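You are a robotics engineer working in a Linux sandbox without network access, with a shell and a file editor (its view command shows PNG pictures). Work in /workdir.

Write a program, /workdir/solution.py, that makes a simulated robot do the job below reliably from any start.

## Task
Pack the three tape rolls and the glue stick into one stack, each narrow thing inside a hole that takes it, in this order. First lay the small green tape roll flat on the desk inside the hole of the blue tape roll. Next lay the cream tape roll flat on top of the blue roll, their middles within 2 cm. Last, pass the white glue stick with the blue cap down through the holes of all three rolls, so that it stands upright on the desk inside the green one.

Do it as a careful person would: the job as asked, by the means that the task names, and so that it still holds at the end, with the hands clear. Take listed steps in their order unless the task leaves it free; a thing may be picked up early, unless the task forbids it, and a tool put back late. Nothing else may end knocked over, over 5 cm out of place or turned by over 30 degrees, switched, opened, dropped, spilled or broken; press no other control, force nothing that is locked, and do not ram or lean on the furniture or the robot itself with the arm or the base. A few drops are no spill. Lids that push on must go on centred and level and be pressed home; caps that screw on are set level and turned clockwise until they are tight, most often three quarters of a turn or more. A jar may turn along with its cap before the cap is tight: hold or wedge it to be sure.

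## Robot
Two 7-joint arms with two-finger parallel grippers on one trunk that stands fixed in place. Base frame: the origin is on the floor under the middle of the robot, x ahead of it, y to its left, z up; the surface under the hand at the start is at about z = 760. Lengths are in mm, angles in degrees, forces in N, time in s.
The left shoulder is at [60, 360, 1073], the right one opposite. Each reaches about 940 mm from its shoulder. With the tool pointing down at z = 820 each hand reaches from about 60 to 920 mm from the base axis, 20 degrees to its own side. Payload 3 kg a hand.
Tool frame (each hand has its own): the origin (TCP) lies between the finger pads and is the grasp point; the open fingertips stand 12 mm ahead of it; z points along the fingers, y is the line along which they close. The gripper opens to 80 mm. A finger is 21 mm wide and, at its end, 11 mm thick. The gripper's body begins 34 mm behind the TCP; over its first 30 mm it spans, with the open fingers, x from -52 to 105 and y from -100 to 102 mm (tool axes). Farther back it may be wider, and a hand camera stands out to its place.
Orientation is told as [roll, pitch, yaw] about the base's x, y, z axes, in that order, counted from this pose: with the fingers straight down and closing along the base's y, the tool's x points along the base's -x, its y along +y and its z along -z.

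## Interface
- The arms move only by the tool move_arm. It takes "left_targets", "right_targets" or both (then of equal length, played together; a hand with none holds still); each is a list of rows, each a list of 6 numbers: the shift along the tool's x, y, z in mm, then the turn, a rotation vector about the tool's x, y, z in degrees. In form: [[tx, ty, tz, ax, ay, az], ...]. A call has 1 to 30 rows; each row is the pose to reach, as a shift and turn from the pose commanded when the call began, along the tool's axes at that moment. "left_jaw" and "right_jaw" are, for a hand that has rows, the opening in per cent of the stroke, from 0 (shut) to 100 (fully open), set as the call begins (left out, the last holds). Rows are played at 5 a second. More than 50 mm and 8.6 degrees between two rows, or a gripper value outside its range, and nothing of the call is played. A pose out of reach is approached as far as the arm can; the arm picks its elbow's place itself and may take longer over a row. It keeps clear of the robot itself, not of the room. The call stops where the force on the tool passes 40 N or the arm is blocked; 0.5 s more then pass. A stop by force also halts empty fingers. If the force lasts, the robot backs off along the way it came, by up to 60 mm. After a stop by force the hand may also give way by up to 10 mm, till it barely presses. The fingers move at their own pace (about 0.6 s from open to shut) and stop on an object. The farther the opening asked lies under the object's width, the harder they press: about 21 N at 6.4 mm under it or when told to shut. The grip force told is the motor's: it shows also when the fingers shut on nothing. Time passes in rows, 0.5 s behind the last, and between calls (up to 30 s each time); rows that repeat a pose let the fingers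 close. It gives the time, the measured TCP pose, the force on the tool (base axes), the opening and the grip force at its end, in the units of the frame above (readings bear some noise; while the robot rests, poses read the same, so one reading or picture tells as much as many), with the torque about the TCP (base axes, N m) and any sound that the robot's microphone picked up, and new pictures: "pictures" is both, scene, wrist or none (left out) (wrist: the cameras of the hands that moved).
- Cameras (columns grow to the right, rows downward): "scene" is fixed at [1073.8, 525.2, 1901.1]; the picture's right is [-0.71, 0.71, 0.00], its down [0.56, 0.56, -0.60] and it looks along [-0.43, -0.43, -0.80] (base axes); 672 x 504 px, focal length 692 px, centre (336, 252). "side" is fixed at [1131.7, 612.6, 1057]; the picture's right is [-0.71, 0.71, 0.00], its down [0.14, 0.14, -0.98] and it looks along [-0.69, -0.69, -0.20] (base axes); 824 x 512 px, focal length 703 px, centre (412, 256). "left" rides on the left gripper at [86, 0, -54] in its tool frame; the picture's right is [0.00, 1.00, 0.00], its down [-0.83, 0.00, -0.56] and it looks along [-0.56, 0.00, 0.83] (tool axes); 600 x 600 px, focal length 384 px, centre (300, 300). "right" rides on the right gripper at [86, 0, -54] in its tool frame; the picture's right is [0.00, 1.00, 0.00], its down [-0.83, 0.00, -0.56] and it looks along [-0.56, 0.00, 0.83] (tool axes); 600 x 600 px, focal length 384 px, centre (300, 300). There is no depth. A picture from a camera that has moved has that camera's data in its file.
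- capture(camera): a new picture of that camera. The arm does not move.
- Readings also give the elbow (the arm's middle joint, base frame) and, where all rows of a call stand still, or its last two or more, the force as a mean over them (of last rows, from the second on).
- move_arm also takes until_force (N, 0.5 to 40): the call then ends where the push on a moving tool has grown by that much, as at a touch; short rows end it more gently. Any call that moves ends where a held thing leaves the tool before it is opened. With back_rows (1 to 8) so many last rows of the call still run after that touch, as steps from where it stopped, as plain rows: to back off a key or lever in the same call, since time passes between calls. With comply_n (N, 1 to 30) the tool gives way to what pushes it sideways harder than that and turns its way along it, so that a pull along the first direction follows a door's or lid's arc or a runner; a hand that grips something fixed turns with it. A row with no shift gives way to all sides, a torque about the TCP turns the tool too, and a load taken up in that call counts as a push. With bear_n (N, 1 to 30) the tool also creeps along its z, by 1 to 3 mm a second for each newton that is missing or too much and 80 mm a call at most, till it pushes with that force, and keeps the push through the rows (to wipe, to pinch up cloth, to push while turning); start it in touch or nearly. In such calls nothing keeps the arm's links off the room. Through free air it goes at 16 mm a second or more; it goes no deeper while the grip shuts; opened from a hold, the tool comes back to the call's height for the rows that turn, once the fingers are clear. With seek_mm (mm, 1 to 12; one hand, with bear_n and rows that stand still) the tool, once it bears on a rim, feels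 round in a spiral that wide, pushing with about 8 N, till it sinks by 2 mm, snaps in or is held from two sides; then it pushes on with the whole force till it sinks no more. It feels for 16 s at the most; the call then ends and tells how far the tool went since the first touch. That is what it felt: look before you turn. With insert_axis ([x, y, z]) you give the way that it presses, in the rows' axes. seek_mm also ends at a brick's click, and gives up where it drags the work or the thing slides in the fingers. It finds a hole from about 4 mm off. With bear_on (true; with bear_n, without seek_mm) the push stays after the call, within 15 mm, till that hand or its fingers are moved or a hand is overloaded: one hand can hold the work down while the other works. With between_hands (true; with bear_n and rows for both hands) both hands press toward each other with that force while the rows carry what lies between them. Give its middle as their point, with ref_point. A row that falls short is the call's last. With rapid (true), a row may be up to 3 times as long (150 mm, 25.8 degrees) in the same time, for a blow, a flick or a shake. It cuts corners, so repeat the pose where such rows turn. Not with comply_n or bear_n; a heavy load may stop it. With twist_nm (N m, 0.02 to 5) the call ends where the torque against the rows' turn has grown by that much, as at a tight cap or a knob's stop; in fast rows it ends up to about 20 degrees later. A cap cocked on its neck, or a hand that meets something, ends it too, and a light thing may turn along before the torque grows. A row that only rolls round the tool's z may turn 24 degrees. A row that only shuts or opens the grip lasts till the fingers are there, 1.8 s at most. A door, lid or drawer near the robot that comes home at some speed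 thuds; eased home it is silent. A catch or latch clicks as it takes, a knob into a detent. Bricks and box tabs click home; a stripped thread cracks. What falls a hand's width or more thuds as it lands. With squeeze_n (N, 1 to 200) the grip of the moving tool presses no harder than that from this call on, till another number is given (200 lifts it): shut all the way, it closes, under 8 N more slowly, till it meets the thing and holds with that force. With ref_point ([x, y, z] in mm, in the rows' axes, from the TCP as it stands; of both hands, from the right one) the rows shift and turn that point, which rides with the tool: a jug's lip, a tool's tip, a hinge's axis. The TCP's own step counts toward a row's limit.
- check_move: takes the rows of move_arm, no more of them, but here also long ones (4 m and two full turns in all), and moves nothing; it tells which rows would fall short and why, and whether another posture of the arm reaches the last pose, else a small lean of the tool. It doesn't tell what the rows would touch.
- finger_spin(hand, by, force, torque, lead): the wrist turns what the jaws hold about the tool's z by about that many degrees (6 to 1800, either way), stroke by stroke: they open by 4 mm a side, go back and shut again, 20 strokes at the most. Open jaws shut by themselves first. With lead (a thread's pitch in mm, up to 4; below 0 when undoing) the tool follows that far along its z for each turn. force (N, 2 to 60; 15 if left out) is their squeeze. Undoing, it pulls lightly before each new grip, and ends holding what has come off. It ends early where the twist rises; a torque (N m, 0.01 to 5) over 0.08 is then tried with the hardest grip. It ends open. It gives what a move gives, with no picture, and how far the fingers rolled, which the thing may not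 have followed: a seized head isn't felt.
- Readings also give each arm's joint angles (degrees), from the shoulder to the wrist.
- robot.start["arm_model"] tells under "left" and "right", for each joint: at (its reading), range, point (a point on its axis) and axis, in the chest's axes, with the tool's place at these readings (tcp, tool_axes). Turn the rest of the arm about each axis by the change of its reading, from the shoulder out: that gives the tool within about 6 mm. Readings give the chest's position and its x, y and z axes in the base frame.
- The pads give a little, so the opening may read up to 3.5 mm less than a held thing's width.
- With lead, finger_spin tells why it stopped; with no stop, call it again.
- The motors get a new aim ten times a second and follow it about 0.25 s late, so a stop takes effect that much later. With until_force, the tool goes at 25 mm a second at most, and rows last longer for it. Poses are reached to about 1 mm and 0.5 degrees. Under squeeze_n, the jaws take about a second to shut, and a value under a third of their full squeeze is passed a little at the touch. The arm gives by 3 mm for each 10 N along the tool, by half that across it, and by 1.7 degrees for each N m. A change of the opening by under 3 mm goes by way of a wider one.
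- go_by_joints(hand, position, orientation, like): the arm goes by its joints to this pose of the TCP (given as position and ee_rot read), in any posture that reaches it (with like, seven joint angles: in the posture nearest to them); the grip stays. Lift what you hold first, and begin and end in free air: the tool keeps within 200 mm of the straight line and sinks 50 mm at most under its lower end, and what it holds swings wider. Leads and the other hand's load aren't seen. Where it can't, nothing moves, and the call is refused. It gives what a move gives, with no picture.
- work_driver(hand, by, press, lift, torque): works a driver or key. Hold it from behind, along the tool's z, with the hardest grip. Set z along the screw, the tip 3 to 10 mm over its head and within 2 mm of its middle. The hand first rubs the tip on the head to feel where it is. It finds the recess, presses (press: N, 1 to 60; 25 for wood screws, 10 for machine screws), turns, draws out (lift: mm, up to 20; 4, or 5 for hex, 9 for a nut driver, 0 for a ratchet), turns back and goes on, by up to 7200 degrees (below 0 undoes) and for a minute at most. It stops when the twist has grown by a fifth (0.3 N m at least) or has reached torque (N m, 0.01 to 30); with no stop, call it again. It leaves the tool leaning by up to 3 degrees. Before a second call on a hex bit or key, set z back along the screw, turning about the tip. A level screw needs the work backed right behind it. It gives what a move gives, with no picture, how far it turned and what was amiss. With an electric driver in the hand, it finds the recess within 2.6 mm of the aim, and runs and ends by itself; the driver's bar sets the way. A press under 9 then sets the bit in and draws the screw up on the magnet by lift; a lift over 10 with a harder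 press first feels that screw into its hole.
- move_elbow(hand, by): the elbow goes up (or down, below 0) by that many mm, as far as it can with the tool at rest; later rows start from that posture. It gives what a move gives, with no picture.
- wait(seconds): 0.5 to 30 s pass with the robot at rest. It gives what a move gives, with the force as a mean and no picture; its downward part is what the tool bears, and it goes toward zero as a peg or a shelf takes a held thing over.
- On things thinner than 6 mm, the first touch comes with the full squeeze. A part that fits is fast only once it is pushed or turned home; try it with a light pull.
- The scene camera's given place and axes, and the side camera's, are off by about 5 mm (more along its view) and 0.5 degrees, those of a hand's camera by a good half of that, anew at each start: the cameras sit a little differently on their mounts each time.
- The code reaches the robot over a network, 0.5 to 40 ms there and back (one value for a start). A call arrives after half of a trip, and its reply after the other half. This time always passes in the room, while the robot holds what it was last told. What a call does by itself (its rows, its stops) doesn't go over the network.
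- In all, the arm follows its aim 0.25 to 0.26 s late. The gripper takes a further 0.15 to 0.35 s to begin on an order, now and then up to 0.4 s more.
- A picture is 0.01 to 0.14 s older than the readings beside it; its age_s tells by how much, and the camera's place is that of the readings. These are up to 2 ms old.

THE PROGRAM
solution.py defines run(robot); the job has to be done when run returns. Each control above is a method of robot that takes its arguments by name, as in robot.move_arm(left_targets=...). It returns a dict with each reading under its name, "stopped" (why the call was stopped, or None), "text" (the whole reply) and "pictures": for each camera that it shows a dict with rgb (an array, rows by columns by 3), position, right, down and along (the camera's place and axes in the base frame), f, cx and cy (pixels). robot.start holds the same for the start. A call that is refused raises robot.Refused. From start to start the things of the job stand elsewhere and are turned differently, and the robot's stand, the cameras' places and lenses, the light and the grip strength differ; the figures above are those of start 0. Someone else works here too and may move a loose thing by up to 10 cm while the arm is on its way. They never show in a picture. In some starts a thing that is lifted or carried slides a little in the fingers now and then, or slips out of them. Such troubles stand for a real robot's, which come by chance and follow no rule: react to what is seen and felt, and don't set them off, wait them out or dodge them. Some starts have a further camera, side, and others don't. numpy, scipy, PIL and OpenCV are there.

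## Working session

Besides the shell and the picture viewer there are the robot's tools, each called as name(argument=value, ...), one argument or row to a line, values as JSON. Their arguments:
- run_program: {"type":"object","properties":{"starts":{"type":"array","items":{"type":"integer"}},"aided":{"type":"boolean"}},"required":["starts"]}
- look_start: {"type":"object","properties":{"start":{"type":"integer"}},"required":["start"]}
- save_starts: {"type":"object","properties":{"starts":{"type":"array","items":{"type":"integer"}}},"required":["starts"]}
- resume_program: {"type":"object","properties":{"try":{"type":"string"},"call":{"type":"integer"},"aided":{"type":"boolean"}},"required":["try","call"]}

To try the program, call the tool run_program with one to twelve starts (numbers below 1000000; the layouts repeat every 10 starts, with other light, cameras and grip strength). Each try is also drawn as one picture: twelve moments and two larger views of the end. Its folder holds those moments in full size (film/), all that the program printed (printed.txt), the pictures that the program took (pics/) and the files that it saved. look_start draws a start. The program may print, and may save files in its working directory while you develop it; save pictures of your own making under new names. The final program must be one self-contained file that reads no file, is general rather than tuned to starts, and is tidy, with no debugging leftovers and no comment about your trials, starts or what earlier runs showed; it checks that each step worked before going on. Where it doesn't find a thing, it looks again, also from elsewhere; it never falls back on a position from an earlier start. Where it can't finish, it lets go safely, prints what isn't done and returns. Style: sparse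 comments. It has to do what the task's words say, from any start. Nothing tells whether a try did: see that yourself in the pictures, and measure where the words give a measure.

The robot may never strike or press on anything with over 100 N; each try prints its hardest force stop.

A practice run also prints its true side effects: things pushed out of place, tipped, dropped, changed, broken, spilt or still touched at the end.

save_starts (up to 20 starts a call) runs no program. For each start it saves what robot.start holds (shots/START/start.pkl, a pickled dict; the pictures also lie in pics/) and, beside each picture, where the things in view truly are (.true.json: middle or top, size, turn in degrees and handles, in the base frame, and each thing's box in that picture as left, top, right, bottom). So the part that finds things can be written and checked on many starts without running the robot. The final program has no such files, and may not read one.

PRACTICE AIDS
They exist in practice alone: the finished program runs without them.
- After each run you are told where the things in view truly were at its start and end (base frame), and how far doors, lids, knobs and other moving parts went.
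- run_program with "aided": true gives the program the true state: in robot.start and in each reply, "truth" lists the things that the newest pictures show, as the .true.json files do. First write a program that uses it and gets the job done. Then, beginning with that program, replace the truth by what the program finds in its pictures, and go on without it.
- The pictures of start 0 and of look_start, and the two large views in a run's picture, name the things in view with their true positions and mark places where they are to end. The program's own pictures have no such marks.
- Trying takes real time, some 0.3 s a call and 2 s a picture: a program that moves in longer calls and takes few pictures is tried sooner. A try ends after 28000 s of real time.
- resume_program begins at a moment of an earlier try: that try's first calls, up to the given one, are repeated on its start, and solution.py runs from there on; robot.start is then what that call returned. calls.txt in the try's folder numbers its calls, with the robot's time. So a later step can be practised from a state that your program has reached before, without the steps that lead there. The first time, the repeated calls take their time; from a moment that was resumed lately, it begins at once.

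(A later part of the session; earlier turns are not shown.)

```bash
cd /workdir && cat p_job.py
```

```text
ORDER = ("green", "cream", "stick")
SEAT = {"green": "blue", "cream": "blue", "stick": "green"}
LABEL = {"blue": "blue roll", "green": "green roll", "cream": "cream roll", "stick": "glue stick"}
WISH = {
    "green": "the green roll doesn't lie on the desk inside the blue one",
    "cream": "the cream roll doesn't lie on the blue one",
    "stick": "the glue stick doesn't stand on the desk inside the green roll",
}
# Finger gaps. The green roll is held by spreading the fingers in its hole, as none fits beside it in the blue one.
LOOSE = {"green": 0.0, "cream": 40.0, "stick": 52.0}
TIGHT = {"green": 10.4, "cream": 0.0, "stick": 0.0}
CLUTTER = DESK + 35

# yaw and pitch turn the hand about the thing's axis and about the closing line; side picks a roll's wall.
Grip = namedtuple("Grip", "yaw pitch side")


class Stuck(Exception):
    """There is no way on."""


def grip_stance(name, pose, grip):
    axes = spin(lean_to(pose.axis)) @ spin(UP * grip.yaw) @ spin([0, grip.pitch, 0]) @ TOOL_DOWN
    if name == "stick":
        point = pose.point + 75 * pose.axis
    elif name == "green":
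        point = pose.point - 2 * pose.axis
    else:
        point = pose.point - 8 * pose.axis + grip.side * axes[:, 1] * (ROLLS[name].outer + ROLLS[name].hole) / 2
    low = (point + finger_points(LOOSE[name]) @ axes.T)[:, 2].min()
    return stance_of(point + UP * np.clip(DESK + 3 - low, 0, 8), axes, grip.yaw)


def place_stance(hold, point, yaw):
    """The stance that has the held thing upright at that point."""
    stance = upright(point, yaw)
    stance = stance._replace(lean=-lean_to(frame(stance) @ hold.axis))
    return shifted(stance, -frame(stance) @ hold.point)


def resting(name, spot, level=DESK):
    return at_height(spot, level + (0 if name == "stick" else ROLLS[name].height))


class Job:
    def __init__(self, robot):
        self.robot = robot
        self.hands = [Hand(robot, side) for side in ("left", "right")]
        self.known = {}
        self.doubtful = set()
        self.failed = {name: [] for name in ORDER}
        self.tries = dict.fromkeys(ORDER, 0)

    def obstacles(self, skip=None):
        return np.concatenate([np.zeros((0, 5))] + [columns(n, p) for n, p in self.known.items() if n != skip])

    def safe_height(self):
        return self.obstacles()[:, 3].max(initial=DESK + STICK_LENGTH) + 40

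    def seat(self, name):
        return resting(name, self.known[SEAT[name]].point, DESK + (ROLLS["blue"].height if name == "cream" else 0))

    def in_place(self, name, slack=0.0):
        if name not in self.known or SEAT[name] not in self.known:
            return False
        pose, seat = self.known[name], self.seat(name)
        limit = {"green": 11, "cream": 8 + slack, "stick": 9}[name]
        return apart(pose.point, seat) < limit and abs(pose.point[2] - seat[2]) < 5 and tilt(pose.axis) < 5

    def pending(self):
        return [name for name in ORDER if not self.in_place(name, 8 if self.tries[name] > 1 else 0)]

    # Moving

    def route(self, hand, goal):
        """Stances that lead to the goal over everything on the way; a load is carried no higher than that needs."""
        line = [hand.aim] + between(hand.aim, goal, 24, 14)
        things, heights = self.obstacles(hand.load), []
        for stance in line:
            points = np.concatenate([BODY, finger_points(hand.gap)]) @ frame(stance).T
            parts = np.column_stack([points, np.zeros(len(points))])
            floor = self.safe_height() - 12
            if hand.load:
                load = columns(hand.load, to_base(stance._replace(point=np.zeros(3)), hand.hold))
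                parts, floor = np.concatenate([parts, load[:, [0, 1, 2, 4]]]), CLUTTER + 10
            near = cdist(parts[:, :2] + stance.point[:2], things[:, :2]) < parts[:, 3:] + things[:, 4] + 30
            over = (things[:, 3] + 28 - parts[:, 2:3])[near]
            heights.append(over.max(initial=floor - parts[:, 2].min()))
        steps = np.arange(len(line))
        heights = (np.array(heights) - 20 * np.abs(steps[:, None] - steps)).max(1)
        return [lifted_to(s, max(z, s.point[2])) for s, z in zip(line, heights)]

    def travel(self, hand, goal, jaw=None):
        self.make_way(hand)
        route = self.route(hand, goal)
        if not hand.load:
            top = max(s.point[2] for s in route[:len(route) // 2 + 1])
            if route[0].point[2] > hand.aim.point[2] + 5:
                hand.follow([lifted_to(hand.aim, route[0].point[2])])
            if all(s.point[2] <= t.point[2] + 5 for s, t in zip(route[1:], between(hand.aim, route[-1], 24, 14))):
                route = route[-1:]
        hand.follow(route, jaw)

    def make_way(self, hand):
        for other in self.hands:
            if other is not hand:
                self.park(other)

    def park(self, hand):
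        home = upright([440, 470 * hand.sign, 990], 0)
        if apart(hand.aim.point, home.point) > 30:
            rise = [lifted_to(hand.aim, max(hand.aim.point[2], self.safe_height() + 30))]
            hand.follow(rise + [home])

    # Looking

    def sight(self, view, name, span=170):
        """Look for a thing near where it was last seen, and note where it is."""
        last = self.known.get(name)
        pose = find(view, name, around(last.point, span) if last else AREA, last)
        if pose:
            self.known[name] = pose
            self.doubtful.discard(name)
        return pose

    def glance(self, view, skip):
        """Note the other things that have clearly moved."""
        for name, last in list(self.known.items()):
            if name not in skip:
                area = around(last.point, 170)
                pose = find_standing(view, area) if name == "stick" else find_roll(view, name, area)
                if pose and pose.quality > 0.75 and differ(pose, last, 12, 15):
                    self.known[name] = pose

    def survey(self):
        for hand in self.hands:
            hand.follow([upright([570, 190 if hand.sign > 0 else -360, 1030], 0)], 80)
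        views = [hand.look() for hand in self.hands]
        for name in LABEL:
            pose = best(find_standing(v) if name == "stick" else find_roll(v, name) for v in views)
            if pose:
                self.known[name] = pose
        self.doubtful = set(LABEL) - set(self.known)

    def nearest_hand(self, point, prefer=None):
        return min(self.hands, key=lambda h: apart(h.shoulder, point) - (130 if h is prefer else 0))

    def look_at(self, hand, point, turn=0.0, height=960.0):
        yaw = np.clip(bearing(point - hand.shoulder), -30, 30) + turn
        self.travel(hand, upright(hand.within_reach(at_height(point - 20 * heading(yaw), height)), yaw))
        return hand.look()

    def search(self, name, prefer=None):
        """Look near the last place, then where the scene camera suggests, then over the whole desk."""
        def places():
            if name in self.known:
                yield from ((self.known[name].point, turn, z) for turn, z in ((0, 960), (60, 990), (-60, 990)))
            hint = find(View(self.robot.capture(camera="scene")["pictures"]["scene"]), name)
            if hint:
                yield from ((hint.point, turn, 980) for turn in (0, 60))
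            for turn in (0, 50):
                yield from ((np.array([650.0, y, DESK]), turn, 1030) for y in (280, 60, -200, -480))

        for point, turn, height in places():
            prefer = self.nearest_hand(point, prefer)
            view = self.look_at(prefer, point, turn, height)
            pose = find(view, name, around(point, 250), self.known.get(name))
            if pose and pose.quality > 0.5:
                self.known[name] = pose
                self.doubtful.discard(name)
                self.glance(view, [name])
                return
        raise Stuck(f"the {LABEL[name]} wasn't found")

    def calibrate(self, hand):
        """Find how the hand's camera sits from views of one roll at several yaws."""
        flat = [n for n in ROLLS if tilt(self.known[n].axis) < 1 and (n == "cream" or not self.in_place("cream"))]
        if not flat:
            raise Stuck("no roll lies flat")
        name = min(flat, key=lambda n: max(apart(hand.shoulder, self.known[n].point), 740) + 70 * (n == "cream"))
        level = DESK + ROLLS[name].height
        level += ROLLS["blue"].height if self.known[name].point[2] > level + 15 else 0
        sightings = []
        for turn, rise in ((0, 70), (55, 10), (-55, 10), (0, 0), (25, 30), (-25, 30)):
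            point = self.known[name].point
            view = self.look_at(hand, point, turn, self.safe_height() + rise)
            pose = find_roll(view, name, around(point, 170), raw=True)
            if pose and pose.quality > 0.6 and tilt(pose.axis) < 1:
                if apart(onto_level(view, pose, level).point, point) > 20:
                    sightings = []
                sightings.append((hand.now, pose.point))
                self.known[name] = onto_level(view, pose, level)
            if len(sightings) >= 4:
                hand.calibrate(sightings, level)
                break
        if not hand.calibrated:
            self.doubtful.add(name)
            raise Trouble(f"the views of the {LABEL[name]} don't agree")

    def check_hold(self, hand, view):
        """Make sure that the load is still held, and measure how it sits in the fingers."""
        name, last = hand.load, to_base(hand.now, hand.hold)
        if name != "green" and hand.gap < 8:
            raise Trouble(f"the {LABEL[name]} isn't in the fingers")
        pose = None
        for slide in (0, 7, 14, 21):
            point = last.point - UP * slide
            pose = best([pose, fit_stick(view, point, last.axis) if name == "stick"
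                         else fit_roll(view, name, point, last.axis, may_tilt=name == "cream", least=0.3)])
            if pose and pose.quality > (0.8 if name == "stick" else 0.45):
                break
        if pose and not differ(pose, last, 30, 25):
            hand.hold = to_tool(hand.now, pose)
        elif name == "green" and hand.gap > TIGHT[name] - 0.6:
            raise Trouble("the green roll isn't on the fingers")
        self.known[name] = to_base(hand.now, hand.hold)

    # Planning

    def cost(self, hand, name, stance):
        """How awkward a stance is; infinite where it is out of reach or too near something."""
        things = self.obstacles(name)
        low, high = hand.yaw_range(stance.point)
        lean, reach = np.linalg.norm(stance.lean), hand.spare_reach(stance)
        if reach < 2 or lean > 58 or not low < stance.yaw < high:
            return np.inf
        body, fingers = clearance(stance, BODY, things), clearance(stance, finger_points(LOOSE[name]), things)
        if body < 7 or fingers < 2:
            return np.inf
        ahead = (stance.point + BODY @ frame(stance).T)[:, 0].max()
        return (3 * max(0, 30 - body) + 5 * max(0, 5 - fingers) + max(0, 25 - reach) + 2 * lean
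                + 0.15 * abs(stance.yaw) + 0.3 * max(0, ahead - 780))

    def grips(self, hand, name):
        pose, options = self.known[name], []
        pitches = (0, -4, -8) if name != "stick" else (0, -15, -30) if tilt(pose.axis) < 8 else range(-56, 57, 4)
        base = bearing(pose.axis) if tilt(pose.axis) > 8 else 0
        for yaw in hand.yaws(pose.point, base):
            if name == "stick" and tilt(pose.axis) > 50 and abs(np.sin(np.radians(yaw - base))) > 0.1:
                continue
            for grip in (Grip(yaw, pitch, side) for pitch in pitches for side in ((1, -1) if name == "cream" else (0,))):
                stance = grip_stance(name, pose, grip)
                cost = self.cost(hand, name, stance) + 2 * abs(grip.pitch) + 0.05 * abs(stance.point[1]) * abs(grip.side)
                cost += sum(40 for g in self.failed[name] if abs(g.yaw - yaw) < 40 and g.side == grip.side)
                if cost < np.inf:
                    options.append((cost, grip))
        return sorted(options)

    def places(self, hand, name, hold, point, near):
        options = []
        for yaw in hand.yaws(point, near):
            stance = place_stance(hold, point, yaw)
            options.append((self.cost(hand, name, stance) + 0.2 * abs(yaw - near), stance))
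        return sorted((o for o in options if o[0] < np.inf), key=lambda o: o[0])

    def plan(self, name, point, plain=False):
        """The hand and grip that best bring the thing to the point; plain asks for a grip along its axis."""
        pose, plans = self.known[name], []
        for hand in self.hands:
            for cost, grip in [g for g in self.grips(hand, name) if not (plain and g[1].pitch)][:10]:
                stance = grip_stance(name, pose, grip)
                for more, place in self.places(hand, name, to_tool(stance, pose), point, stance.yaw)[:1]:
                    effort = 0.02 * apart(hand.aim.point, stance.point) + 10 * (not hand.calibrated)
                    plans.append((cost + more + effort, hand, grip, stance, place))
        for _, hand, grip, stance, place in sorted(plans, key=lambda plan: plan[0])[:10]:
            self.make_way(hand)
            over = [lifted_to(s, self.safe_height()) for s in (stance, place)]
            if hand.can_follow([over[0], stance, *over, place]):
                return hand, grip
        return None

    def free_spot(self, hand, name):
        """A bare place on the desk, clear of the other things, that both arms reach."""
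        middle = np.array([640.0, 0.0, DESK])
        points, room = bare_desk(self.look_at(hand, middle, 0, 1020), around(middle, 220))
        points, room = points.reshape(-1, 3), room.ravel() - (ROLLS[name].outer if name in ROLLS else 25)
        things = self.obstacles(name)
        gap = (cdist(points[:, :2], things[:, :2]) - things[:, 4]).min(1)
        reach = np.max([np.linalg.norm((points - h.shoulder)[:, :2], axis=1) for h in self.hands], axis=0)
        score = np.minimum(room, 45) + 0.4 * np.minimum(gap, 130) - np.maximum(reach - 730, 0)
        score -= 0.02 * np.linalg.norm(points - self.known[name].point, axis=1)
        score[(room < 12) | (gap < 45) | (reach > 785) | (points[:, 0] < 560)] = -np.inf
        if score.max() == -np.inf:
            raise Trouble("no bare place on the desk was seen")
        return resting(name, points[score.argmax()])

    # Handling

    def confirm(self, view, name, shift, turn=6):
        """Measure a thing again; it must be where it was."""
        last = self.known[name]
        pose = self.sight(view, name)
        if not pose:
            self.doubtful.add(name)
            raise Trouble(f"the {LABEL[name]} isn't seen where it was")
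        if differ(pose, last, shift, turn):
            raise Trouble(f"the {LABEL[name]} isn't where it was")
        return pose

    def pick(self, hand, name, grip):
        def hover(stance):
            if name == "stick" and tilt(self.known[name].axis) > 40:
                return shifted(stance, UP * 45)
            return shifted(stance, -frame(stance)[:, 2] * (50 if name == "stick" else 32))

        loose = 2 if tilt(self.known[name].axis) < 1 else 5
        above = hover(grip_stance(name, self.known[name], grip))
        self.travel(hand, lifted_to(above, max(above.point[2] + 20, self.safe_height())), LOOSE[name])
        view = hand.look()
        self.glance(view, [name])
        stance = grip_stance(name, self.confirm(view, name, 14, 12), grip)
        if self.cost(hand, name, stance) == np.inf:
            raise Trouble(f"the way to the {LABEL[name]} isn't clear")
        hand.follow([hover(stance)])
        stance = grip_stance(name, self.confirm(hand.look(), name, 1.5 + loose, 10), grip)
        hand.settle(hover(stance))
        goal = shifted(hand.aim, stance.point - hand.now.point)
        back = hand.aim
        try:
            if hand.feel(goal) > 4 and hand.feel(goal, 2.5) > 4:
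                self.failed[name].append(grip)
                raise Trouble(f"the fingers met something above the {LABEL[name]}")
            hand.hold = to_tool(hand.now, self.known[name])
            hand.set_gap(TIGHT[name])
            width = {"green": (5, TIGHT["green"] - 0.6), "cream": (11, 24), "stick": (19, 29)}[name]
            if not width[0] < hand.gap < width[1]:
                hand.set_gap(LOOSE[name])
                raise Trouble(f"the fingers didn't get hold of the {LABEL[name]}")
        except Trouble:
            self.doubtful.add(name)
            hand.follow([back])
            raise
        hand.load = name
        self.check_hold(hand, hand.look())
        way = self.known[name].axis if tilt(self.known[name].axis) < 50 else UP
        hand.follow([shifted(hand.aim, way * 25)])

    def place(self, hand, spot=None):
        """Set the load down at the spot, or else in its seat."""
        name = hand.load
        rim = DESK if spot is not None else self.known[SEAT[name]].point[2]
        for _ in range(5):
            point = self.seat(name) if spot is None else spot
            options = self.places(hand, name, hand.hold, point, hand.aim.yaw)
            if not options:
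                raise Trouble(f"the {LABEL[name]} can't be brought to its place with this hand")
            stance = options[0][1]
            self.travel(hand, shifted(stance, UP * {"green": 80, "cream": 90, "stick": 60}[name]))
            view = hand.look()
            self.check_hold(hand, view)
            self.glance(view, [name, SEAT[name]])
            if spot is not None:
                break
            if not self.sight(view, SEAT[name]):
                self.doubtful.add(SEAT[name])
                raise Trouble(f"the {LABEL[SEAT[name]]} isn't seen where it was")
            if apart(self.seat(name), point) < 8:
                point = self.seat(name)
                if self.lower(hand, point, stance.yaw, rim):
                    break
        else:
            raise Trouble(f"the place for the {LABEL[name]} kept changing")
        if spot is not None:
            self.lower(hand, point, stance.yaw, rim, False)
        stance = place_stance(hand.hold, point, stance.yaw)
        hand.settle(lifted_to(stance, hand.now.point[2]))
        goal = shifted(hand.aim, UP * (stance.point[2] - 10 - hand.now.point[2]))
        left = hand.feel(goal, 3)
        if left > 16:
            left = hand.feel(goal, 2)
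        if left > 16 or left == 0:
            self.check_hold(hand, hand.look())
            if abs(self.known[name].point[2] - point[2]) > 6 or left == 0:
                hand.follow([shifted(hand.aim, UP * 30)])
                return False
        self.let_go(hand)
        return True

    def lower(self, hand, point, yaw, rim, watch=True):
        """Bring the load to just above the rim; tells whether the stack has stayed where it was."""
        name = hand.load
        stance = place_stance(hand.hold, point, yaw)
        rise = rim - point[2] + (0 if name == "stick" else ROLLS[name].height) + 14
        hand.follow([lifted_to(stance, hand.aim.point[2])])
        hand.feel(shifted(stance, UP * rise), 5)
        view = hand.look()
        self.check_hold(hand, view)
        if not watch:
            return True
        if name == "cream":
            return outline_stayed(view, "blue", self.known["blue"])
        top = "blue" if name == "green" else "cream"
        pose = fit_roll(view, top, self.known[top].point, least=0.3)
        return bool(pose) and apart(pose.point, self.known[top].point) < 4

    def let_go(self, hand):
        name, seat = hand.load, hand.aim
        self.known[name] = to_base(hand.now, hand.hold)
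        hand.set_gap(LOOSE[name])
        hand.load = None
        self.doubtful.add(name)
        if name == "green":
            for twist in (20, -20, 40, None):
                hand.follow([shifted(seat, UP * 18)])
                pose = fit_roll(hand.look(), name, self.known[name].point)
                if pose and abs(pose.point[2] - self.known[name].point[2]) < 5 or twist is None:
                    break
                hand.feel(seat)
                hand.follow([seat._replace(yaw=seat.yaw + twist), seat])
        hand.follow([shifted(seat, -frame(seat)[:, 2] * 45)])
        hand.follow([lifted_to(hand.aim, self.safe_height() + 15)])
        view = hand.look()
        for other in (SEAT[name], name):
            self.sight(view, other)

    def put_down(self, hand):
        """Set a load that can't go on to its place down on bare desk."""
        name = hand.load
        hand.follow([shifted(hand.aim, UP * 40)])
        self.check_hold(hand, hand.look())
        if not self.place(hand, self.free_spot(hand, name)):
            raise Trouble(f"the {LABEL[name]} couldn't be set down")

    def recover(self):
        for hand in self.hands:
            if hand.load:
                name = hand.load
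                try:
                    self.check_hold(hand, hand.look())
                except Trouble:
                    self.known[name] = Pose(resting(name, hand.now.point), UP, 0)
                    self.doubtful.add(name)
                    hand.load = None
                else:
                    self.put_down(hand)
            if hand.aim.point[2] < self.safe_height():
                hand.follow([lifted_to(hand.aim, self.safe_height())])

    def bring(self, name):
        """Bring a thing to its seat, or to a bare place from which that can be done."""
        pose = self.known[name]
        plan = self.plan(name, self.seat(name), plain=True) if name != "stick" or tilt(pose.axis) < 8 else None
        spot = None
        if not plan:
            if name != "stick" and self.stick_in_way(name):
                name = "stick"
            spot = self.free_spot(self.nearest_hand(self.known[name].point), name)
            plan = self.plan(name, spot)
            if not plan:
                self.doubtful.add(name)
                raise Trouble(f"no clear grip on the {LABEL[name]} was found")
        hand, grip = plan
        if not hand.calibrated:
            self.calibrate(hand)
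            return
        self.pick(hand, name, grip)
        for _ in range(3):
            if self.place(hand, spot):
                self.tries[name] += spot is None
                return
        raise Trouble(f"the {LABEL[name]} didn't go down into its place")

    def stick_in_way(self, name):
        stick = self.known["stick"]
        line = stick.point + np.linspace(0, STICK_LENGTH, 5)[:, None] * stick.axis
        return min(apart(p, self.known[n].point) for p in line for n in (name, "blue")) < 85

    def inspect(self):
        """Look at the finished stack once more."""
        hand = self.nearest_hand(self.known["blue"].point, min(self.hands, key=lambda h: abs(h.aim.point[1])))
        view = self.look_at(hand, self.known["blue"].point + 20 * heading(0), 0, self.safe_height() + 50)
        for name in ORDER:
            if not self.sight(view, name) and name != "green":
                self.doubtful.add(name)
        return not self.doubtful and not self.pending()

    def work(self):
        self.survey()
        for _ in range(40):
            try:
                self.recover()
                for name in LABEL:
                    if name in self.doubtful:
                        self.search(name, min(self.hands, key=lambda h: abs(h.aim.point[1])))
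                if self.pending():
                    self.bring(self.pending()[0])
                elif self.inspect():
                    return
            except Trouble as trouble:
                print(f"Trying again: {trouble}.")
        raise Stuck("too many steps failed")

    def withdraw(self):
        """Let go of anything still held, at its support, and take the hands away."""
        for hand in self.hands:
            try:
                if hand.load:
                    hand.feel(lifted_to(hand.aim, DESK + 12))
                    self.let_go(hand)
                self.park(hand)
            except (Trouble, self.robot.Refused) as trouble:
                print(f"While withdrawing: {trouble}.")


def run(robot):
    job = Job(robot)
    try:
        job.work()
    except (Stuck, Trouble, robot.Refused) as reason:
        undone = [WISH[name] for name in ORDER if name in job.pending() or name in job.doubtful]
        print(f"Not finished, as {reason}: {'; '.join(undone) or 'the stack was not confirmed'}.")
    else:
        print("Done: the rolls are stacked and the glue stick stands inside them.")
    job.withdraw()
```

```bash
cd /workdir && cat p_dev.py t3.py; cat sh.py | head -50
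```

```text
import pickle as _pickle, time as _time, traceback as _tb
_run = run
_LOG = []
_SHOTS = []
_STATE = {}


def _log(*a):
    _LOG.append(" ".join(str(x) for x in a))


def _fmt(p):
    return "None" if p is None else f"{np.round(p.point, 1).tolist()} tilt {tilt(p.axis):.1f} brg {bearing(p.axis):.0f} q {p.quality:.2f}"


def _truth(name):
    out = []
    for t in _STATE.get("truth", []):
        n = {"insulating tape": "green", "glue stick": "stick", "masking tape": "mask"}.get(t["name"])
        if n == name or n == "mask" and name in ("blue", "cream"):
            out.append(f"{t['centre']} tilt {t['tilt']} z {t['foot_top_z']}")
    return " TRUE " + " ; ".join(out) if out else ""


class _Proxy:
    def __init__(self, robot):
        self._r, self.start, self.Refused, self.n = robot, robot.start, robot.Refused, 0

    def __getattr__(self, k):
        f = getattr(self._r, k)

        def call(**kw):
            r = f(**kw)
            self.n += 1
            if "truth" in r:
                _STATE["truth"] = r["truth"]
            if k == "move_arm":
                h = "left" if "left_targets" in kw else "right"
                _STATE["t"] = r["t"]
                _log(f"  #{self.n} t {r['t']} {h} rows {len(kw[h + '_targets'])}", r[h + "_position"], r[h + "_ee_rot"], "gap", r[h + "_finger_gap"],
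                     {a: b for a, b in kw.items() if "targets" not in a} or "", (r["stopped"] or "")[:70])
            elif k == "check_move":
                _log(f"  #{self.n} check", r["text"][:150])
            return r
        return call


def _wrap(cls, name, after):
    f = getattr(cls, name)

    def g(self, *a, **k):
        r = f(self, *a, **k)
        after(self, r, *a, **k)
        return r
    setattr(cls, name, g)


def _announce(cls, name):
    f = getattr(cls, name)

    def g(self, *a, **k):
        _log(name.upper(), *[x.side if isinstance(x, Hand) else np.round(x, 1) if isinstance(x, np.ndarray) else x for x in a])
        try:
            return f(self, *a, **k)
        except Trouble as e:
            _log("!!", name, e)
            raise
    setattr(cls, name, g)


_wrap(Job, "sight", lambda s, r, v, n, *a: _log("    sight", n, _fmt(r), _truth(n)))
_wrap(Job, "check_hold", lambda s, r, h, v: _log("    hold", h.load, np.round(h.hold.point, 1), np.round(h.hold.axis, 3), _fmt(s.known[h.load]), _truth(h.load)))
_wrap(Job, "survey", lambda s, r: [_log("    survey", n, _fmt(p), _truth(n)) for n, p in s.known.items()])
_wrap(Job, "search", lambda s, r, n, *a: _log("    found", n, _fmt(s.known[n]), _truth(n)))
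_wrap(Job, "lower", lambda s, r, *a: _log("    lower ->", r))
_wrap(Job, "place", lambda s, r, *a: _log("    place ->", r))
_wrap(Hand, "calibrate", lambda s, r, sg, lv: _log("    mount", s.calibrated, np.round(s.mount[0], 2), [np.round(p, 1).tolist() for _, p in sg]))
_wrap(Hand, "view_of", lambda s, r, p, st: _SHOTS.append(dict(n=s.robot.n, side=s.side, pic=p, origin=r.origin, axes=r.axes, load=s.load, now=tuple(st), truth=_STATE.get("truth"), cal=s.calibrated)))
for _n in ("pick", "place", "search", "calibrate", "free_spot", "put_down", "inspect", "let_go", "bring"):
    _announce(Job, _n)


def run(robot):
    _LOG.clear(); _SHOTS.clear(); _STATE.clear()
    _STATE["truth"] = robot.start.get("truth", [])
    t0 = _time.process_time()
    try:
        proxy = _Proxy(robot)
        globals().get("_scenario", lambda r: None)(proxy)
        _run(proxy)
    except Exception:
        print(_tb.format_exc()[-900:])
    finally:
        _log("cpu", _time.process_time() - t0)
        open("log.txt", "w").write("\n".join(_LOG))
        for s in _SHOTS:
            s["pic"] = {k: v for k, v in s["pic"].items() if k != "rgb"}
        _pickle.dump(_SHOTS, open("shots.pkl", "wb"))
import pickle,time,json,sys,numpy as np
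from p_vision import *
def truth(s):
    T={}
    for c in ('scene','side','left','right'):
        try: th=json.load(open(f'shots/{s}/pics/000_{c}.true.json'))['things']
        except FileNotFoundError: continue
        for t in th:
            if t['name']=='masking tape': T['blue' if t['yaw']==-90 else 'cream']=t['centre']
            if t['name']=='insulating tape': T['green']=t['centre']
            if t['name']=='glue stick': T['stick']=t['centre']
    return T
if __name__=='__main__':
  stat={}
  for s in range(int(sys.argv[1]),int(sys.argv[2])):
    d=pickle.load(open(f'shots/{s}/start.pkl','rb'));T=truth(s)
    for c in ('scene','left','right'):
        v=View(d['pictures'][c])
        for n in T:
            if n=='stick': f=find_standing(v); pts=np.array(T[n])+[[0,0,-40],[0,0,50]]; r=0
            else:
                f=find_roll(v,n); r=f and f.point[2]; pts=np.array(T[n])+[0,0,12]+spokes(UP,8)*ROLLS[n].core
            vis=v.shows(v.project(pts)).mean()
            e=f and apart(f.point,T[n])
            k='miss' if f is None else 'ok' if e<(45 if c=='scene' else 12) else 'FALSE'
            if k=='miss' and vis<1: k='out'
            stat.setdefault((c=='scene',n,k),[]).append(f.quality if f else 0)
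            if k in('FALSE','miss'): print(s,c,n,k,T[n],f and (f.point.round(),round(f.quality,2),round(r,2)))
  for k in sorted(stat): print(k,len(stat[k]),np.round(np.percentile(stat[k],[0,10,50,100]),2))
import sys,re
for d in sys.argv[1:]:
    print('##',d); prev=''; lastrel=None
    for l in open(d+'/printed.txt'):
        l=l.rstrip()
        if 'TRUE' in l:
            m=re.search(r'TRUE (\w+) (\[.*?\]) (\S+) (\S+) rel \[(.*)\]',l); rel=[float(x) for x in m[5].split()]
            if lastrel is None or lastrel[0]!=m[1] or abs(rel[2]-lastrel[1][2])>2.5 or abs((rel[0]**2+rel[1]**2)**.5-(lastrel[1][0]**2+lastrel[1][1]**2)**.5)>2.5 or int(m[4])>1:
                print('  ',re.sub(r' aim \[.*?\]| F \[.*?\]|\] \[.*?\]','',prev)[:95],'|',m[1],m[2],'tilt',m[4],rel)
            lastrel=(m[1],rel)
        else: prev=l
```

run_program(
  starts=[0],
  aided=true,
)

```text
start 0: the program ran to its end; ended at 153 s after 104 calls; force stops 0; side effects: none; picture: runs/007_start0/film.png
truly, at the start (base frame, mm): insulating tape middle [626.0, 286.0, 769.0], turned 1.0 degrees; desk top top [950.0, -150.0, 760.0], turned -90.0 degrees; masking tape middle [619.0, -430.0, 772.0], turned -31.0 degrees; masking tape middle [620.0, -161.0, 772.0], turned -90.0 degrees; glue stick middle [777.0, 155.0, 808.0], turned 9.0 degrees; usb stick middle [835.0, -435.0, 764.0], turned -70.0 degrees; art brush middle [828.0, -220.0, 765.0], turned -88.0 degrees; marker pen middle [855.0, -200.0, 769.0], turned -93.0 degrees; printed enclosure middle [915.0, -330.0, 771.0], turned -90.0 degrees; brass nozzle middle [907.0, -435.0, 769.0], turned -90.0 degrees; nozzle dish middle [920.0, -435.0, 767.0], turned 0.0 degrees; printed plaque middle [912.0, -215.0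, 767.0], turned -90.0 degrees; brass nozzle middle [931.0, -435.0, 769.0], turned -90.0 degrees; sponge middle [855.0, 220.0, 776.0]; filler tin lid middle [848.0, -85.0, 762.0], turned -65.0 degrees; bench scale tare button middle [849.0, -5.0, 779.0], slid to -0.0 (shut 0.0, open 2.0)
truly, at the end (base frame, mm): insulating tape middle [620.0, -162.0, 769.0], turned 0.0 degrees; desk top top [950.0, -150.0, 760.0], turned -90.0 degrees; masking tape middle [620.0, -162.0, 797.0], turned -31.0 degrees; masking tape middle [620.0, -161.0, 772.0], turned -90.0 degrees; glue stick middle [620.0, -162.0, 808.0], turned 10.0 degrees
truly, parts that move: bench scale tare button slides from 0 (shut) to 2 (open) mm: -0 at the start, -0 to -0 on the way, -0 at the end; top cabinet drawer slides from 0 (shut) to 335 (open) mm: 0 at the start, 0 to 0 on the way, 0 at the end; second cabinet drawer slides from 0 (shut) to 335 (open) mm: 0 at the start, 0 to 0 on the way, 0 at the end; dryer start key slides from 0 (shut) to 2 (open) mm: -0 at the start, -0 to -0 on the way, -0 at the end; dryer dial turns from 0 (shut) to 120 (open) degrees: 0 at the start, 0 to 0 on the way, 0 at the end
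Trying again: the green roll isn't where it was.
Done: the rolls are stacked and the glue stick stands inside them.
```

```bash
cd /workdir && cut -c1-230 runs/007_start0/log.txt
```

```text
  #1 t 1.0 left rows 2 [569.7, 188.8, 1029.1] [-0.1, 0.1, -0.1] gap 80.1 {'left_jaw': 100.0} 
  #2 t 1.9 right rows 2 [571.0, -360.6, 1029.3] [0.0, 0.0, 0.0] gap 80.0 {'right_jaw': 100.0} 
  #3 t 2.7 left rows 1 [570.1, 189.5, 1029.5] [0.0, 0.0, 0.0] gap 80.1 {'pictures': 'wrist'} 
  #4 t 3.5 right rows 1 [571.3, -359.9, 1029.4] [0.0, 0.0, 0.0] gap 80.0 {'pictures': 'wrist'} 
    survey blue [617.5, -158.6, 785.0] tilt 0.0 brg 0 q 1.00  TRUE [619.0, -430.0, 772.0] tilt 0 z [760.0, 785.0] ; [620.0, -161.0, 772.0] tilt 0 z [760.0, 785.0]
    survey green [626.3, 290.0, 779.0] tilt 0.0 brg 0 q 1.00  TRUE [626.0, 286.0, 769.0] tilt 0 z [760.0, 779.0]
    survey cream [617.3, -428.1, 785.0] tilt 0.0 brg 0 q 1.00  TRUE [619.0, -430.0, 772.0] tilt 0 z [760.0, 785.0] ; [620.0, -161.0, 772.0] tilt 0 z [760.0, 785.0]
    survey stick [776.9, 159.1, 760.0] tilt 0.0 brg 0 q 0.88  TRUE [777.0, 155.0, 808.0] tilt 0 z [760.0, 857.0]
BRING green
  #5 t 8.0 right rows 5 [438.0, -470.2, 988.6] [0.2, -0.2, 0.0] gap 80.0  
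  #6 check every row is in reach
CALIBRATE left
  #7 t 9.2 left rows 3 [606.8, 292.6, 968.8] [-0.2, 0.3, -7.0] gap 80.1  
  #8 t 10.0 left rows 1 [607.0, 292.8, 967.6] [0.1, 0.1, -7.1] gap 80.1 {'pictures': 'wrist'} 
  #9 t 12.2 left rows 8 [614.8, 274.4, 907.4] [0.2, 0.1, 48.2] gap 80.1  
  #10 t 12.9 left rows 1 [614.8, 274.6, 907.6] [0.1, 0.1, 48.0] gap 80.1 {'pictures': 'wrist'} 
  #11 t 16.6 left rows 15 [614.1, 306.7, 906.4] [0.1, 0.2, -62.3] gap 80.1  
  #12 t 17.3 left rows 1 [614.1, 306.4, 906.5] [0.2, 0.2, -62.1] gap 80.1 {'pictures': 'wrist'} 
  #13 t 19.6 left rows 8 [610.2, 290.4, 897.4] [0.2, 0.1, -7.1] gap 80.1  
  #14 t 20.3 left rows 1 [610.1, 290.4, 897.4] [0.1, 0.1, -7.3] gap 80.1 {'pictures': 'wrist'} 
    mount True [ 85.08  -3.53 -54.86] [[627.4, 290.0, 779.4], [623.5, 288.9, 778.6], [630.5, 286.9, 777.9], [627.4, 289.8, 778.3]]
BRING green
  #15 check every row is in reach
PICK left green Grip(yaw=np.int64(0), pitch=0, side=0)
  #16 t 21.9 left rows 1 [627.9, 289.9, 897.5] [-0.2, -0.1, 0.0] gap 0.0 {'left_jaw': 0.0} 
  #17 t 22.6 left rows 1 [627.8, 289.9, 897.6] [-0.2, -0.1, 0.0] gap 0.0 {'pictures': 'wrist'} 
    sight green [626.2, 285.8, 779.0] tilt 0.0 brg 0 q 1.00  TRUE [626.0, 286.0, 769.0] tilt 0 z [760.0, 779.0]
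  #18 t 24.0 left rows 2 [625.8, 285.7, 809.5] [-0.2, 0.0, 0.0] gap 0.0  
  #19 t 24.7 left rows 1 [626.1, 285.8, 809.3] [-0.2, -0.1, 0.0] gap 0.0 {'pictures': 'wrist'} 
    sight green [637.3, 193.5, 779.0] tilt 0.0 brg 0 q 0.62  TRUE [637.0, 193.0, 769.0] tilt 0 z [760.0, 779.0]
!! pick the green roll isn't where it was
!! bring the green roll isn't where it was
  #20 t 25.8 left rows 2 [624.8, 287.0, 898.6] [-0.2, -0.2, 0.0] gap 0.0  
BRING green
  #21 check every row is in reach
PICK left green Grip(yaw=np.int64(0), pitch=0, side=0)
  #22 t 27.3 left rows 3 [637.3, 193.2, 897.6] [0.0, 0.1, 0.1] gap 0.0 {'left_jaw': 0.0} 
  #23 t 28.1 left rows 1 [637.2, 193.4, 897.6] [0.0, 0.1, 0.0] gap 0.0 {'pictures': 'wrist'} 
    sight green [637.4, 192.7, 779.0] tilt 0.0 brg 0 q 1.00  TRUE [637.0, 193.0, 769.0] tilt 0 z [760.0, 779.0]
  #24 t 29.4 left rows 2 [636.2, 193.9, 810.2] [0.0, 0.0, 0.1] gap 0.0  
  #25 t 30.2 left rows 1 [635.9, 193.8, 809.7] [0.0, 0.0, 0.0] gap 0.0 {'pictures': 'wrist'} 
    sight green [637.2, 192.9, 779.0] tilt 0.0 brg 0 q 0.75  TRUE [637.0, 193.0, 769.0] tilt 0 z [760.0, 779.0]
  #26 t 31.1 left rows 1 [637.5, 192.2, 808.5] [0.0, 0.1, 0.0] gap 0.0  
  #27 t 31.9 left rows 1 [638.1, 192.9, 809.8] [0.0, 0.1, 0.0] gap 0.0  
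  #28 t 32.6 left rows 1 [638.1, 193.1, 808.5] [0.0, 0.1, 0.0] gap 0.0  
  #29 t 33.3 left rows 1 [636.8, 193.0, 808.8] [0.0, 0.0, 0.0] gap 0.0  
  #30 t 35.5 left rows 8 [638.0, 192.9, 777.5] [0.0, 0.1, 0.0] gap 0.0 {'until_force': 4} 
  #31 t 37.0 left rows 3 [637.9, 192.9, 777.4] [0.3, -0.3, 0.0] gap 7.9 {'left_jaw': 13.0} 
  #32 t 37.8 left rows 1 [637.9, 192.9, 777.4] [0.3, -0.3, 0.0] gap 7.9 {'pictures': 'wrist'} 
    hold green [-1.2  0.2 -0.4] [ 0.002 -0.    -1.   ] [639.1, 193.1, 777.8] tilt 0.5 brg -143 q 0.68  TRUE [638.0, 193.0, 770.0] tilt 0 z [760.0, 779.0]
  #33 t 39.0 left rows 2 [637.1, 193.4, 801.8] [-0.1, -0.1, 0.1] gap 7.8  
PLACE left None
  #34 t 42.8 left rows 16 [616.2, -159.2, 858.6] [0.1, -0.1, 0.1] gap 7.8  
  #35 t 43.5 left rows 1 [616.3, -159.1, 858.1] [-0.1, -0.1, 0.0] gap 7.8 {'pictures': 'wrist'} 
    hold green [-1.3  0.2 -0.3] [ 0.002 -0.    -1.   ] [617.6, -158.9, 858.4] tilt 0.2 brg 153 q 0.61  TRUE [616.0, -159.0, 850.0] tilt 0 z [841.0, 860.0]
    sight blue [620.1, -161.2, 785.0] tilt 0.0 brg 0 q 0.67  TRUE [619.0, -430.0, 772.0] tilt 0 z [760.0, 785.0] ; [620.0, -161.0, 772.0] tilt 0 z [760.0, 785.0]
  #36 t 44.6 left rows 1 [618.5, -161.3, 858.0] [0.0, -0.1, 0.0] gap 7.8  
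  #37 t 46.9 left rows 9 [618.8, -160.9, 818.0] [0.0, -0.1, 0.0] gap 7.8 {'until_force': 4} 
  #38 t 47.6 left rows 1 [618.8, -160.9, 818.3] [-0.1, -0.1, 0.0] gap 7.8 {'pictures': 'wrist'} 
    hold green [-1.2  0.2 -0.4] [ 0.002 -0.    -1.   ] [620.0, -160.7, 818.7] tilt 0.2 brg 153 q 0.61  TRUE [619.0, -161.0, 810.0] tilt 0 z [801.0, 820.0]
    lower -> True
  #39 t 51.6 left rows 17 [619.9, -161.8, 777.4] [-0.1, -0.2, 0.0] gap 7.8 {'until_force': 4} stopped in row 16 (left hand): the force on the tool changed by as muc
LET_GO left
  #40 t 52.9 left rows 3 [619.9, -161.7, 777.4] [-0.1, -0.2, 0.0] gap 0.1 {'left_jaw': 0.0} 
  #41 t 53.6 left rows 1 [619.3, -160.7, 794.0] [0.0, -0.1, 0.0] gap 0.1  
  #42 t 54.4 left rows 1 [619.4, -161.0, 794.8] [-0.1, -0.2, 0.0] gap 0.1 {'pictures': 'wrist'} 
  #43 t 55.3 left rows 1 [619.4, -161.4, 821.1] [-0.1, -0.2, 0.0] gap 0.1  
  #44 t 56.3 left rows 2 [620.2, -158.7, 911.7] [0.1, 0.0, 0.0] gap 0.1  
  #45 t 57.0 left rows 1 [620.2, -158.7, 911.4] [0.1, 0.0, 0.0] gap 0.1 {'pictures': 'wrist'} 
    sight blue [620.3, -161.2, 785.0] tilt 0.0 brg 0 q 1.00  TRUE [619.0, -430.0, 772.0] tilt 0 z [760.0, 785.0] ; [620.0, -161.0, 772.0] tilt 0 z [760.0, 785.0]
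    sight green [620.3, -161.6, 779.0] tilt 0.0 brg 0 q 1.00  TRUE [620.0, -162.0, 769.0] tilt 0 z [760.0, 779.0]
    place -> True
BRING cream
  #46 t 62.0 left rows 16 [442.0, 471.6, 989.4] [0.1, 0.0, 0.0] gap 0.1  
  #47 check every row is in reach
CALIBRATE right
  #48 t 64.2 right rows 8 [602.8, -167.5, 964.9] [-0.1, 0.4, 19.4] gap 80.0  
  #49 t 64.9 right rows 1 [602.7, -167.3, 964.6] [0.0, 0.2, 19.4] gap 80.0 {'pictures': 'wrist'} 
  #50 t 67.3 right rows 8 [612.3, -179.6, 905.7] [0.0, -0.3, 74.6] gap 80.0  
  #51 t 68.0 right rows 1 [612.1, -179.5, 906.0] [0.0, -0.2, 74.7] gap 80.0 {'pictures': 'wrist'} 
  #52 t 71.7 right rows 15 [600.6, -151.2, 905.5] [-0.1, 0.2, -35.9] gap 80.0  
  #53 t 72.4 right rows 1 [600.4, -151.0, 905.7] [-0.1, 0.2, -35.6] gap 80.0 {'pictures': 'wrist'} 
  #54 t 74.7 right rows 8 [599.3, -165.2, 895.0] [0.0, 0.1, 20.1] gap 80.0  
  #55 t 75.4 right rows 1 [599.3, -165.3, 894.9] [0.0, 0.1, 19.9] gap 80.0 {'pictures': 'wrist'} 
    mount True [ 84.9   -1.07 -53.51] [[617.5, -159.9, 785.7], [618.0, -162.6, 785.4], [619.2, -158.8, 785.5], [617.8, -160.3, 785.2]]
BRING cream
  #56 check every row is in reach
PICK right cream Grip(yaw=np.int64(0), pitch=0, side=1)
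  #57 t 78.2 right rows 5 [614.9, -379.9, 895.4] [0.0, 0.0, 0.0] gap 40.0 {'right_jaw': 50.0} 
  #58 t 79.7 right rows 1 [614.8, -381.5, 895.5] [0.0, 0.0, 0.0] gap 40.0 {'pictures': 'wrist'} 
    sight cream [619.0, -430.1, 785.0] tilt 0.0 brg 0 q 1.00  TRUE [619.0, -430.0, 772.0] tilt 0 z [760.0, 785.0] ; [620.0, -161.0, 772.0] tilt 0 z [760.0, 785.0]
  #59 t 81.0 right rows 2 [617.0, -382.5, 807.8] [0.0, 0.0, 0.1] gap 40.0  
  #60 t 81.7 right rows 1 [617.7, -383.4, 806.9] [0.0, 0.0, 0.0] gap 40.0 {'pictures': 'wrist'} 
    sight cream [619.2, -430.2, 785.0] tilt 0.0 brg 0 q 0.72  TRUE [619.0, -430.0, 772.0] tilt 0 z [760.0, 785.0] ; [620.0, -161.0, 772.0] tilt 0 z [760.0, 785.0]
  #61 t 82.6 right rows 1 [619.0, -383.3, 809.4] [0.0, 0.0, 0.0] gap 40.0  
  #62 t 85.0 right rows 9 [618.3, -382.9, 777.9] [0.0, 0.0, 0.0] gap 40.0 {'until_force': 4} 
  #63 t 86.5 right rows 3 [618.3, -382.9, 778.0] [0.0, 0.0, 0.0] gap 18.9 {'right_jaw': 0.0} 
  #64 t 87.2 right rows 1 [618.3, -382.9, 778.0] [0.0, 0.0, 0.0] gap 18.9 {'pictures': 'wrist'} 
    hold cream [ -1.8 -46.3  -5.8] [ 0.002 -0.013 -1.   ] [620.1, -429.2, 783.8] tilt 0.8 brg -98 q 0.52  TRUE [618.0, -429.0, 773.0] tilt 0 z [760.0, 785.0] ; [620.0, -161.0, 772.0] tilt 0 z [760.0, 785.0]
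  #65 t 88.3 right rows 2 [618.5, -383.3, 802.2] [0.0, 0.0, 0.0] gap 18.9  
PLACE right None
  #66 t 91.4 right rows 13 [614.8, -115.4, 891.4] [-0.8, 0.0, -0.1] gap 18.9  
  #67 t 92.2 right rows 1 [614.9, -115.4, 892.1] [-0.7, 0.0, -0.1] gap 18.9 {'pictures': 'wrist'} 
    hold cream [ -0.3 -46.2  -7. ] [-0.004  0.001 -1.   ] [615.1, -161.5, 899.7] tilt 0.8 brg 72 q 0.55  TRUE [615.0, -162.0, 887.0] tilt 1 z [874.0, 900.0] ; [620.0, -161.0, 772.0] tilt 0 z [760.0, 785.0]
    sight blue [620.4, -161.4, 785.0] tilt 0.0 brg 0 q 0.49  TRUE [615.0, -162.0, 887.0] tilt 1 z [874.0, 900.0] ; [620.0, -161.0, 772.0] tilt 0 z [760.0, 785.0]
  #68 t 93.8 right rows 1 [619.5, -115.9, 891.7] [-0.2, -0.4, -0.1] gap 18.9  
  #69 t 97.5 right rows 16 [618.6, -114.8, 815.7] [-0.3, -0.4, -0.1] gap 18.9 {'until_force': 4} 
  #70 t 98.3 right rows 1 [618.6, -114.9, 815.8] [-0.3, -0.4, -0.1] gap 18.9 {'pictures': 'wrist'} 
    hold cream [ -0.3 -46.2  -7. ] [-0.004  0.001 -1.   ] [618.7, -161.1, 823.1] tilt 0.4 brg 112 q 0.55  TRUE [619.0, -161.0, 810.0] tilt 0 z [797.0, 823.0] ; [620.0, -161.0, 772.0] tilt 0 z [760.0, 785.0]
    lower -> True
  #71 t 99.1 right rows 1 [620.3, -115.2, 815.3] [0.2, 0.0, -0.1] gap 18.9  
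  #72 t 101.0 right rows 8 [620.2, -115.4, 802.9] [0.1, 0.0, -0.1] gap 18.9 {'until_force': 4} stopped in row 7 (right hand): the force on the tool changed by as muc
LET_GO right
  #73 t 102.3 right rows 3 [620.1, -115.4, 802.9] [0.1, 0.0, -0.1] gap 40.1 {'right_jaw': 50.0} 
  #74 t 103.0 right rows 1 [619.8, -115.9, 847.2] [0.4, -0.3, -0.1] gap 40.1  
  #75 t 104.0 right rows 2 [618.9, -116.2, 913.0] [0.4, -0.3, -0.2] gap 40.1  
  #76 t 104.7 right rows 1 [619.0, -116.1, 913.1] [0.4, -0.3, -0.1] gap 40.1 {'pictures': 'wrist'} 
    sight blue None  TRUE [620.0, -162.0, 797.0] tilt 0 z [785.0, 810.0] ; [620.0, -161.0, 772.0] tilt 0 z [760.0, 785.0]
    sight cream [620.0, -161.5, 810.0] tilt 0.0 brg 0 q 1.00  TRUE [620.0, -162.0, 797.0] tilt 0 z [785.0, 810.0] ; [620.0, -161.0, 772.0] tilt 0 z [760.0, 785.0]
    place -> True
BRING stick
  #77 t 107.8 right rows 10 [436.2, -470.0, 991.4] [0.4, -0.2, 0.1] gap 40.1  
  #78 check every row is in reach
PICK left stick Grip(yaw=np.int64(0), pitch=0, side=0)
  #79 t 111.3 left rows 11 [780.1, 161.5, 903.4] [0.0, 0.1, 0.1] gap 52.2 {'left_jaw': 65.0} 
  #80 t 112.8 left rows 1 [779.5, 160.1, 901.6] [0.1, 0.1, 0.1] gap 52.2 {'pictures': 'wrist'} 
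    sight stick [777.0, 154.9, 760.0] tilt 0.0 brg 0 q 0.89  TRUE [777.0, 155.0, 808.0] tilt 0 z [760.0, 857.0]
  #81 t 114.0 left rows 1 [779.1, 156.3, 884.0] [0.1, 0.1, 0.1] gap 52.2  
  #82 t 114.7 left rows 1 [779.0, 156.4, 883.4] [0.1, 0.1, 0.1] gap 52.2 {'pictures': 'wrist'} 
    sight stick [776.9, 154.8, 760.0] tilt 0.0 brg 0 q 0.91  TRUE [777.0, 155.0, 808.0] tilt 0 z [760.0, 857.0]
  #83 t 115.6 left rows 1 [776.2, 154.8, 884.2] [0.1, 0.1, 0.1] gap 52.2  
  #84 t 116.3 left rows 1 [777.1, 155.3, 885.8] [0.1, 0.1, 0.1] gap 52.2  
  #85 t 117.1 left rows 1 [776.7, 154.3, 884.5] [-0.3, -0.3, -0.4] gap 52.2  
  #86 t 120.2 left rows 13 [777.0, 155.3, 835.4] [-0.3, -0.2, -0.4] gap 52.2 {'until_force': 4} 
  #87 t 121.8 left rows 3 [776.9, 155.3, 835.4] [-0.3, -0.2, -0.4] gap 24.2 {'left_jaw': 0.0} 
  #88 t 122.5 left rows 1 [776.9, 155.3, 835.4] [-0.3, -0.2, -0.4] gap 24.2 {'pictures': 'wrist'} 
    hold stick [-0.3 -0.1 76. ] [ 0.     0.001 -1.   ] [777.4, 154.8, 759.4] tilt 0.4 brg 118 q 0.88  TRUE [777.0, 155.0, 809.0] tilt 0 z [760.0, 857.0]
  #89 t 123.5 left rows 2 [776.9, 155.4, 859.3] [-0.3, -0.2, -0.4] gap 24.2  
PLACE left None
  #90 t 127.7 left rows 18 [619.5, -157.9, 912.8] [0.1, 0.0, -0.3] gap 24.2  
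  #91 t 128.4 left rows 1 [619.4, -158.1, 912.9] [0.1, 0.1, -0.3] gap 24.2 {'pictures': 'wrist'} 
    hold stick [-0.3 -0.4 76.3] [-0.005  0.005 -1.   ] [619.6, -158.4, 836.6] tilt 0.4 brg 28 q 0.91  TRUE [620.0, -158.0, 886.0] tilt 0 z [837.0, 935.0]
    sight green [619.9, -161.6, 779.0] tilt 0.0 brg 0 q 1.00  TRUE [620.0, -162.0, 769.0] tilt 0 z [760.0, 779.0]
  #92 t 129.8 left rows 1 [620.1, -158.7, 912.3] [0.5, -0.3, -0.3] gap 24.2  
  #93 t 132.1 left rows 9 [620.6, -159.1, 867.3] [0.4, -0.3, -0.3] gap 24.2 {'until_force': 4} 
  #94 t 132.8 left rows 1 [620.5, -159.2, 867.6] [0.4, -0.3, -0.3] gap 24.2 {'pictures': 'wrist'} 
    hold stick [-0.3 -0.3 76. ] [-0.001  0.004 -1.   ] [621.2, -159.0, 791.6] tilt 0.3 brg -145 q 0.97  TRUE [621.0, -159.0, 841.0] tilt 0 z [792.0, 889.0]
    lower -> True
  #95 t 133.7 left rows 1 [619.8, -161.2, 867.3] [0.1, 0.1, -0.2] gap 24.2  
  #96 t 136.9 left rows 14 [619.9, -162.5, 835.5] [0.0, 0.1, -0.3] gap 24.2 {'until_force': 4} stopped in row 13 (left hand): the force on the tool changed by as muc
LET_GO left
  #97 t 138.5 left rows 3 [619.9, -162.4, 835.5] [0.0, 0.1, -0.3] gap 52.1 {'left_jaw': 65.0} 
  #98 t 139.2 left rows 1 [619.1, -162.8, 878.3] [0.1, 0.1, -0.3] gap 52.1  
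  #99 t 139.9 left rows 1 [618.8, -162.1, 911.3] [0.1, 0.1, -0.3] gap 52.1  
  #100 t 140.7 left rows 1 [618.8, -162.2, 911.7] [0.0, 0.1, -0.3] gap 52.1 {'pictures': 'wrist'} 
    sight green [620.0, -161.7, 779.0] tilt 0.0 brg 0 q 0.75  TRUE [620.0, -162.0, 769.0] tilt 0 z [760.0, 779.0]
    sight stick [619.7, -162.6, 760.0] tilt 0.0 brg 0 q 0.82  TRUE [620.0, -162.0, 808.0] tilt 0 z [760.0, 857.0]
    place -> True
INSPECT
  #101 t 145.0 left rows 16 [439.6, 470.4, 989.9] [-0.1, 0.0, -0.3] gap 52.1  
  #102 t 147.1 right rows 8 [616.9, -165.0, 946.7] [-0.1, 0.4, 19.1] gap 40.1  
  #103 t 147.9 right rows 1 [616.5, -165.4, 946.3] [-0.1, 0.1, 19.1] gap 40.1 {'pictures': 'wrist'} 
    sight green [620.2, -161.6, 779.0] tilt 0.0 brg 0 q 0.75  TRUE [620.0, -162.0, 769.0] tilt 0 z [760.0, 779.0]
    sight cream [620.2, -161.5, 810.0] tilt 0.0 brg 0 q 0.90  TRUE [620.0, -162.0, 797.0] tilt 0 z [785.0, 810.0] ; [620.0, -161.0, 772.0] tilt 0 z [760.0, 785.0]
    sight stick [619.8, -162.5, 760.0] tilt 0.0 brg 0 q 0.80  TRUE [620.0, -162.0, 808.0] tilt 0 z [760.0, 857.0]
  #104 t 152.5 right rows 9 [440.0, -465.8, 990.8] [-0.1, 0.1, 0.2] gap 40.1  
cpu 12.722039072
```

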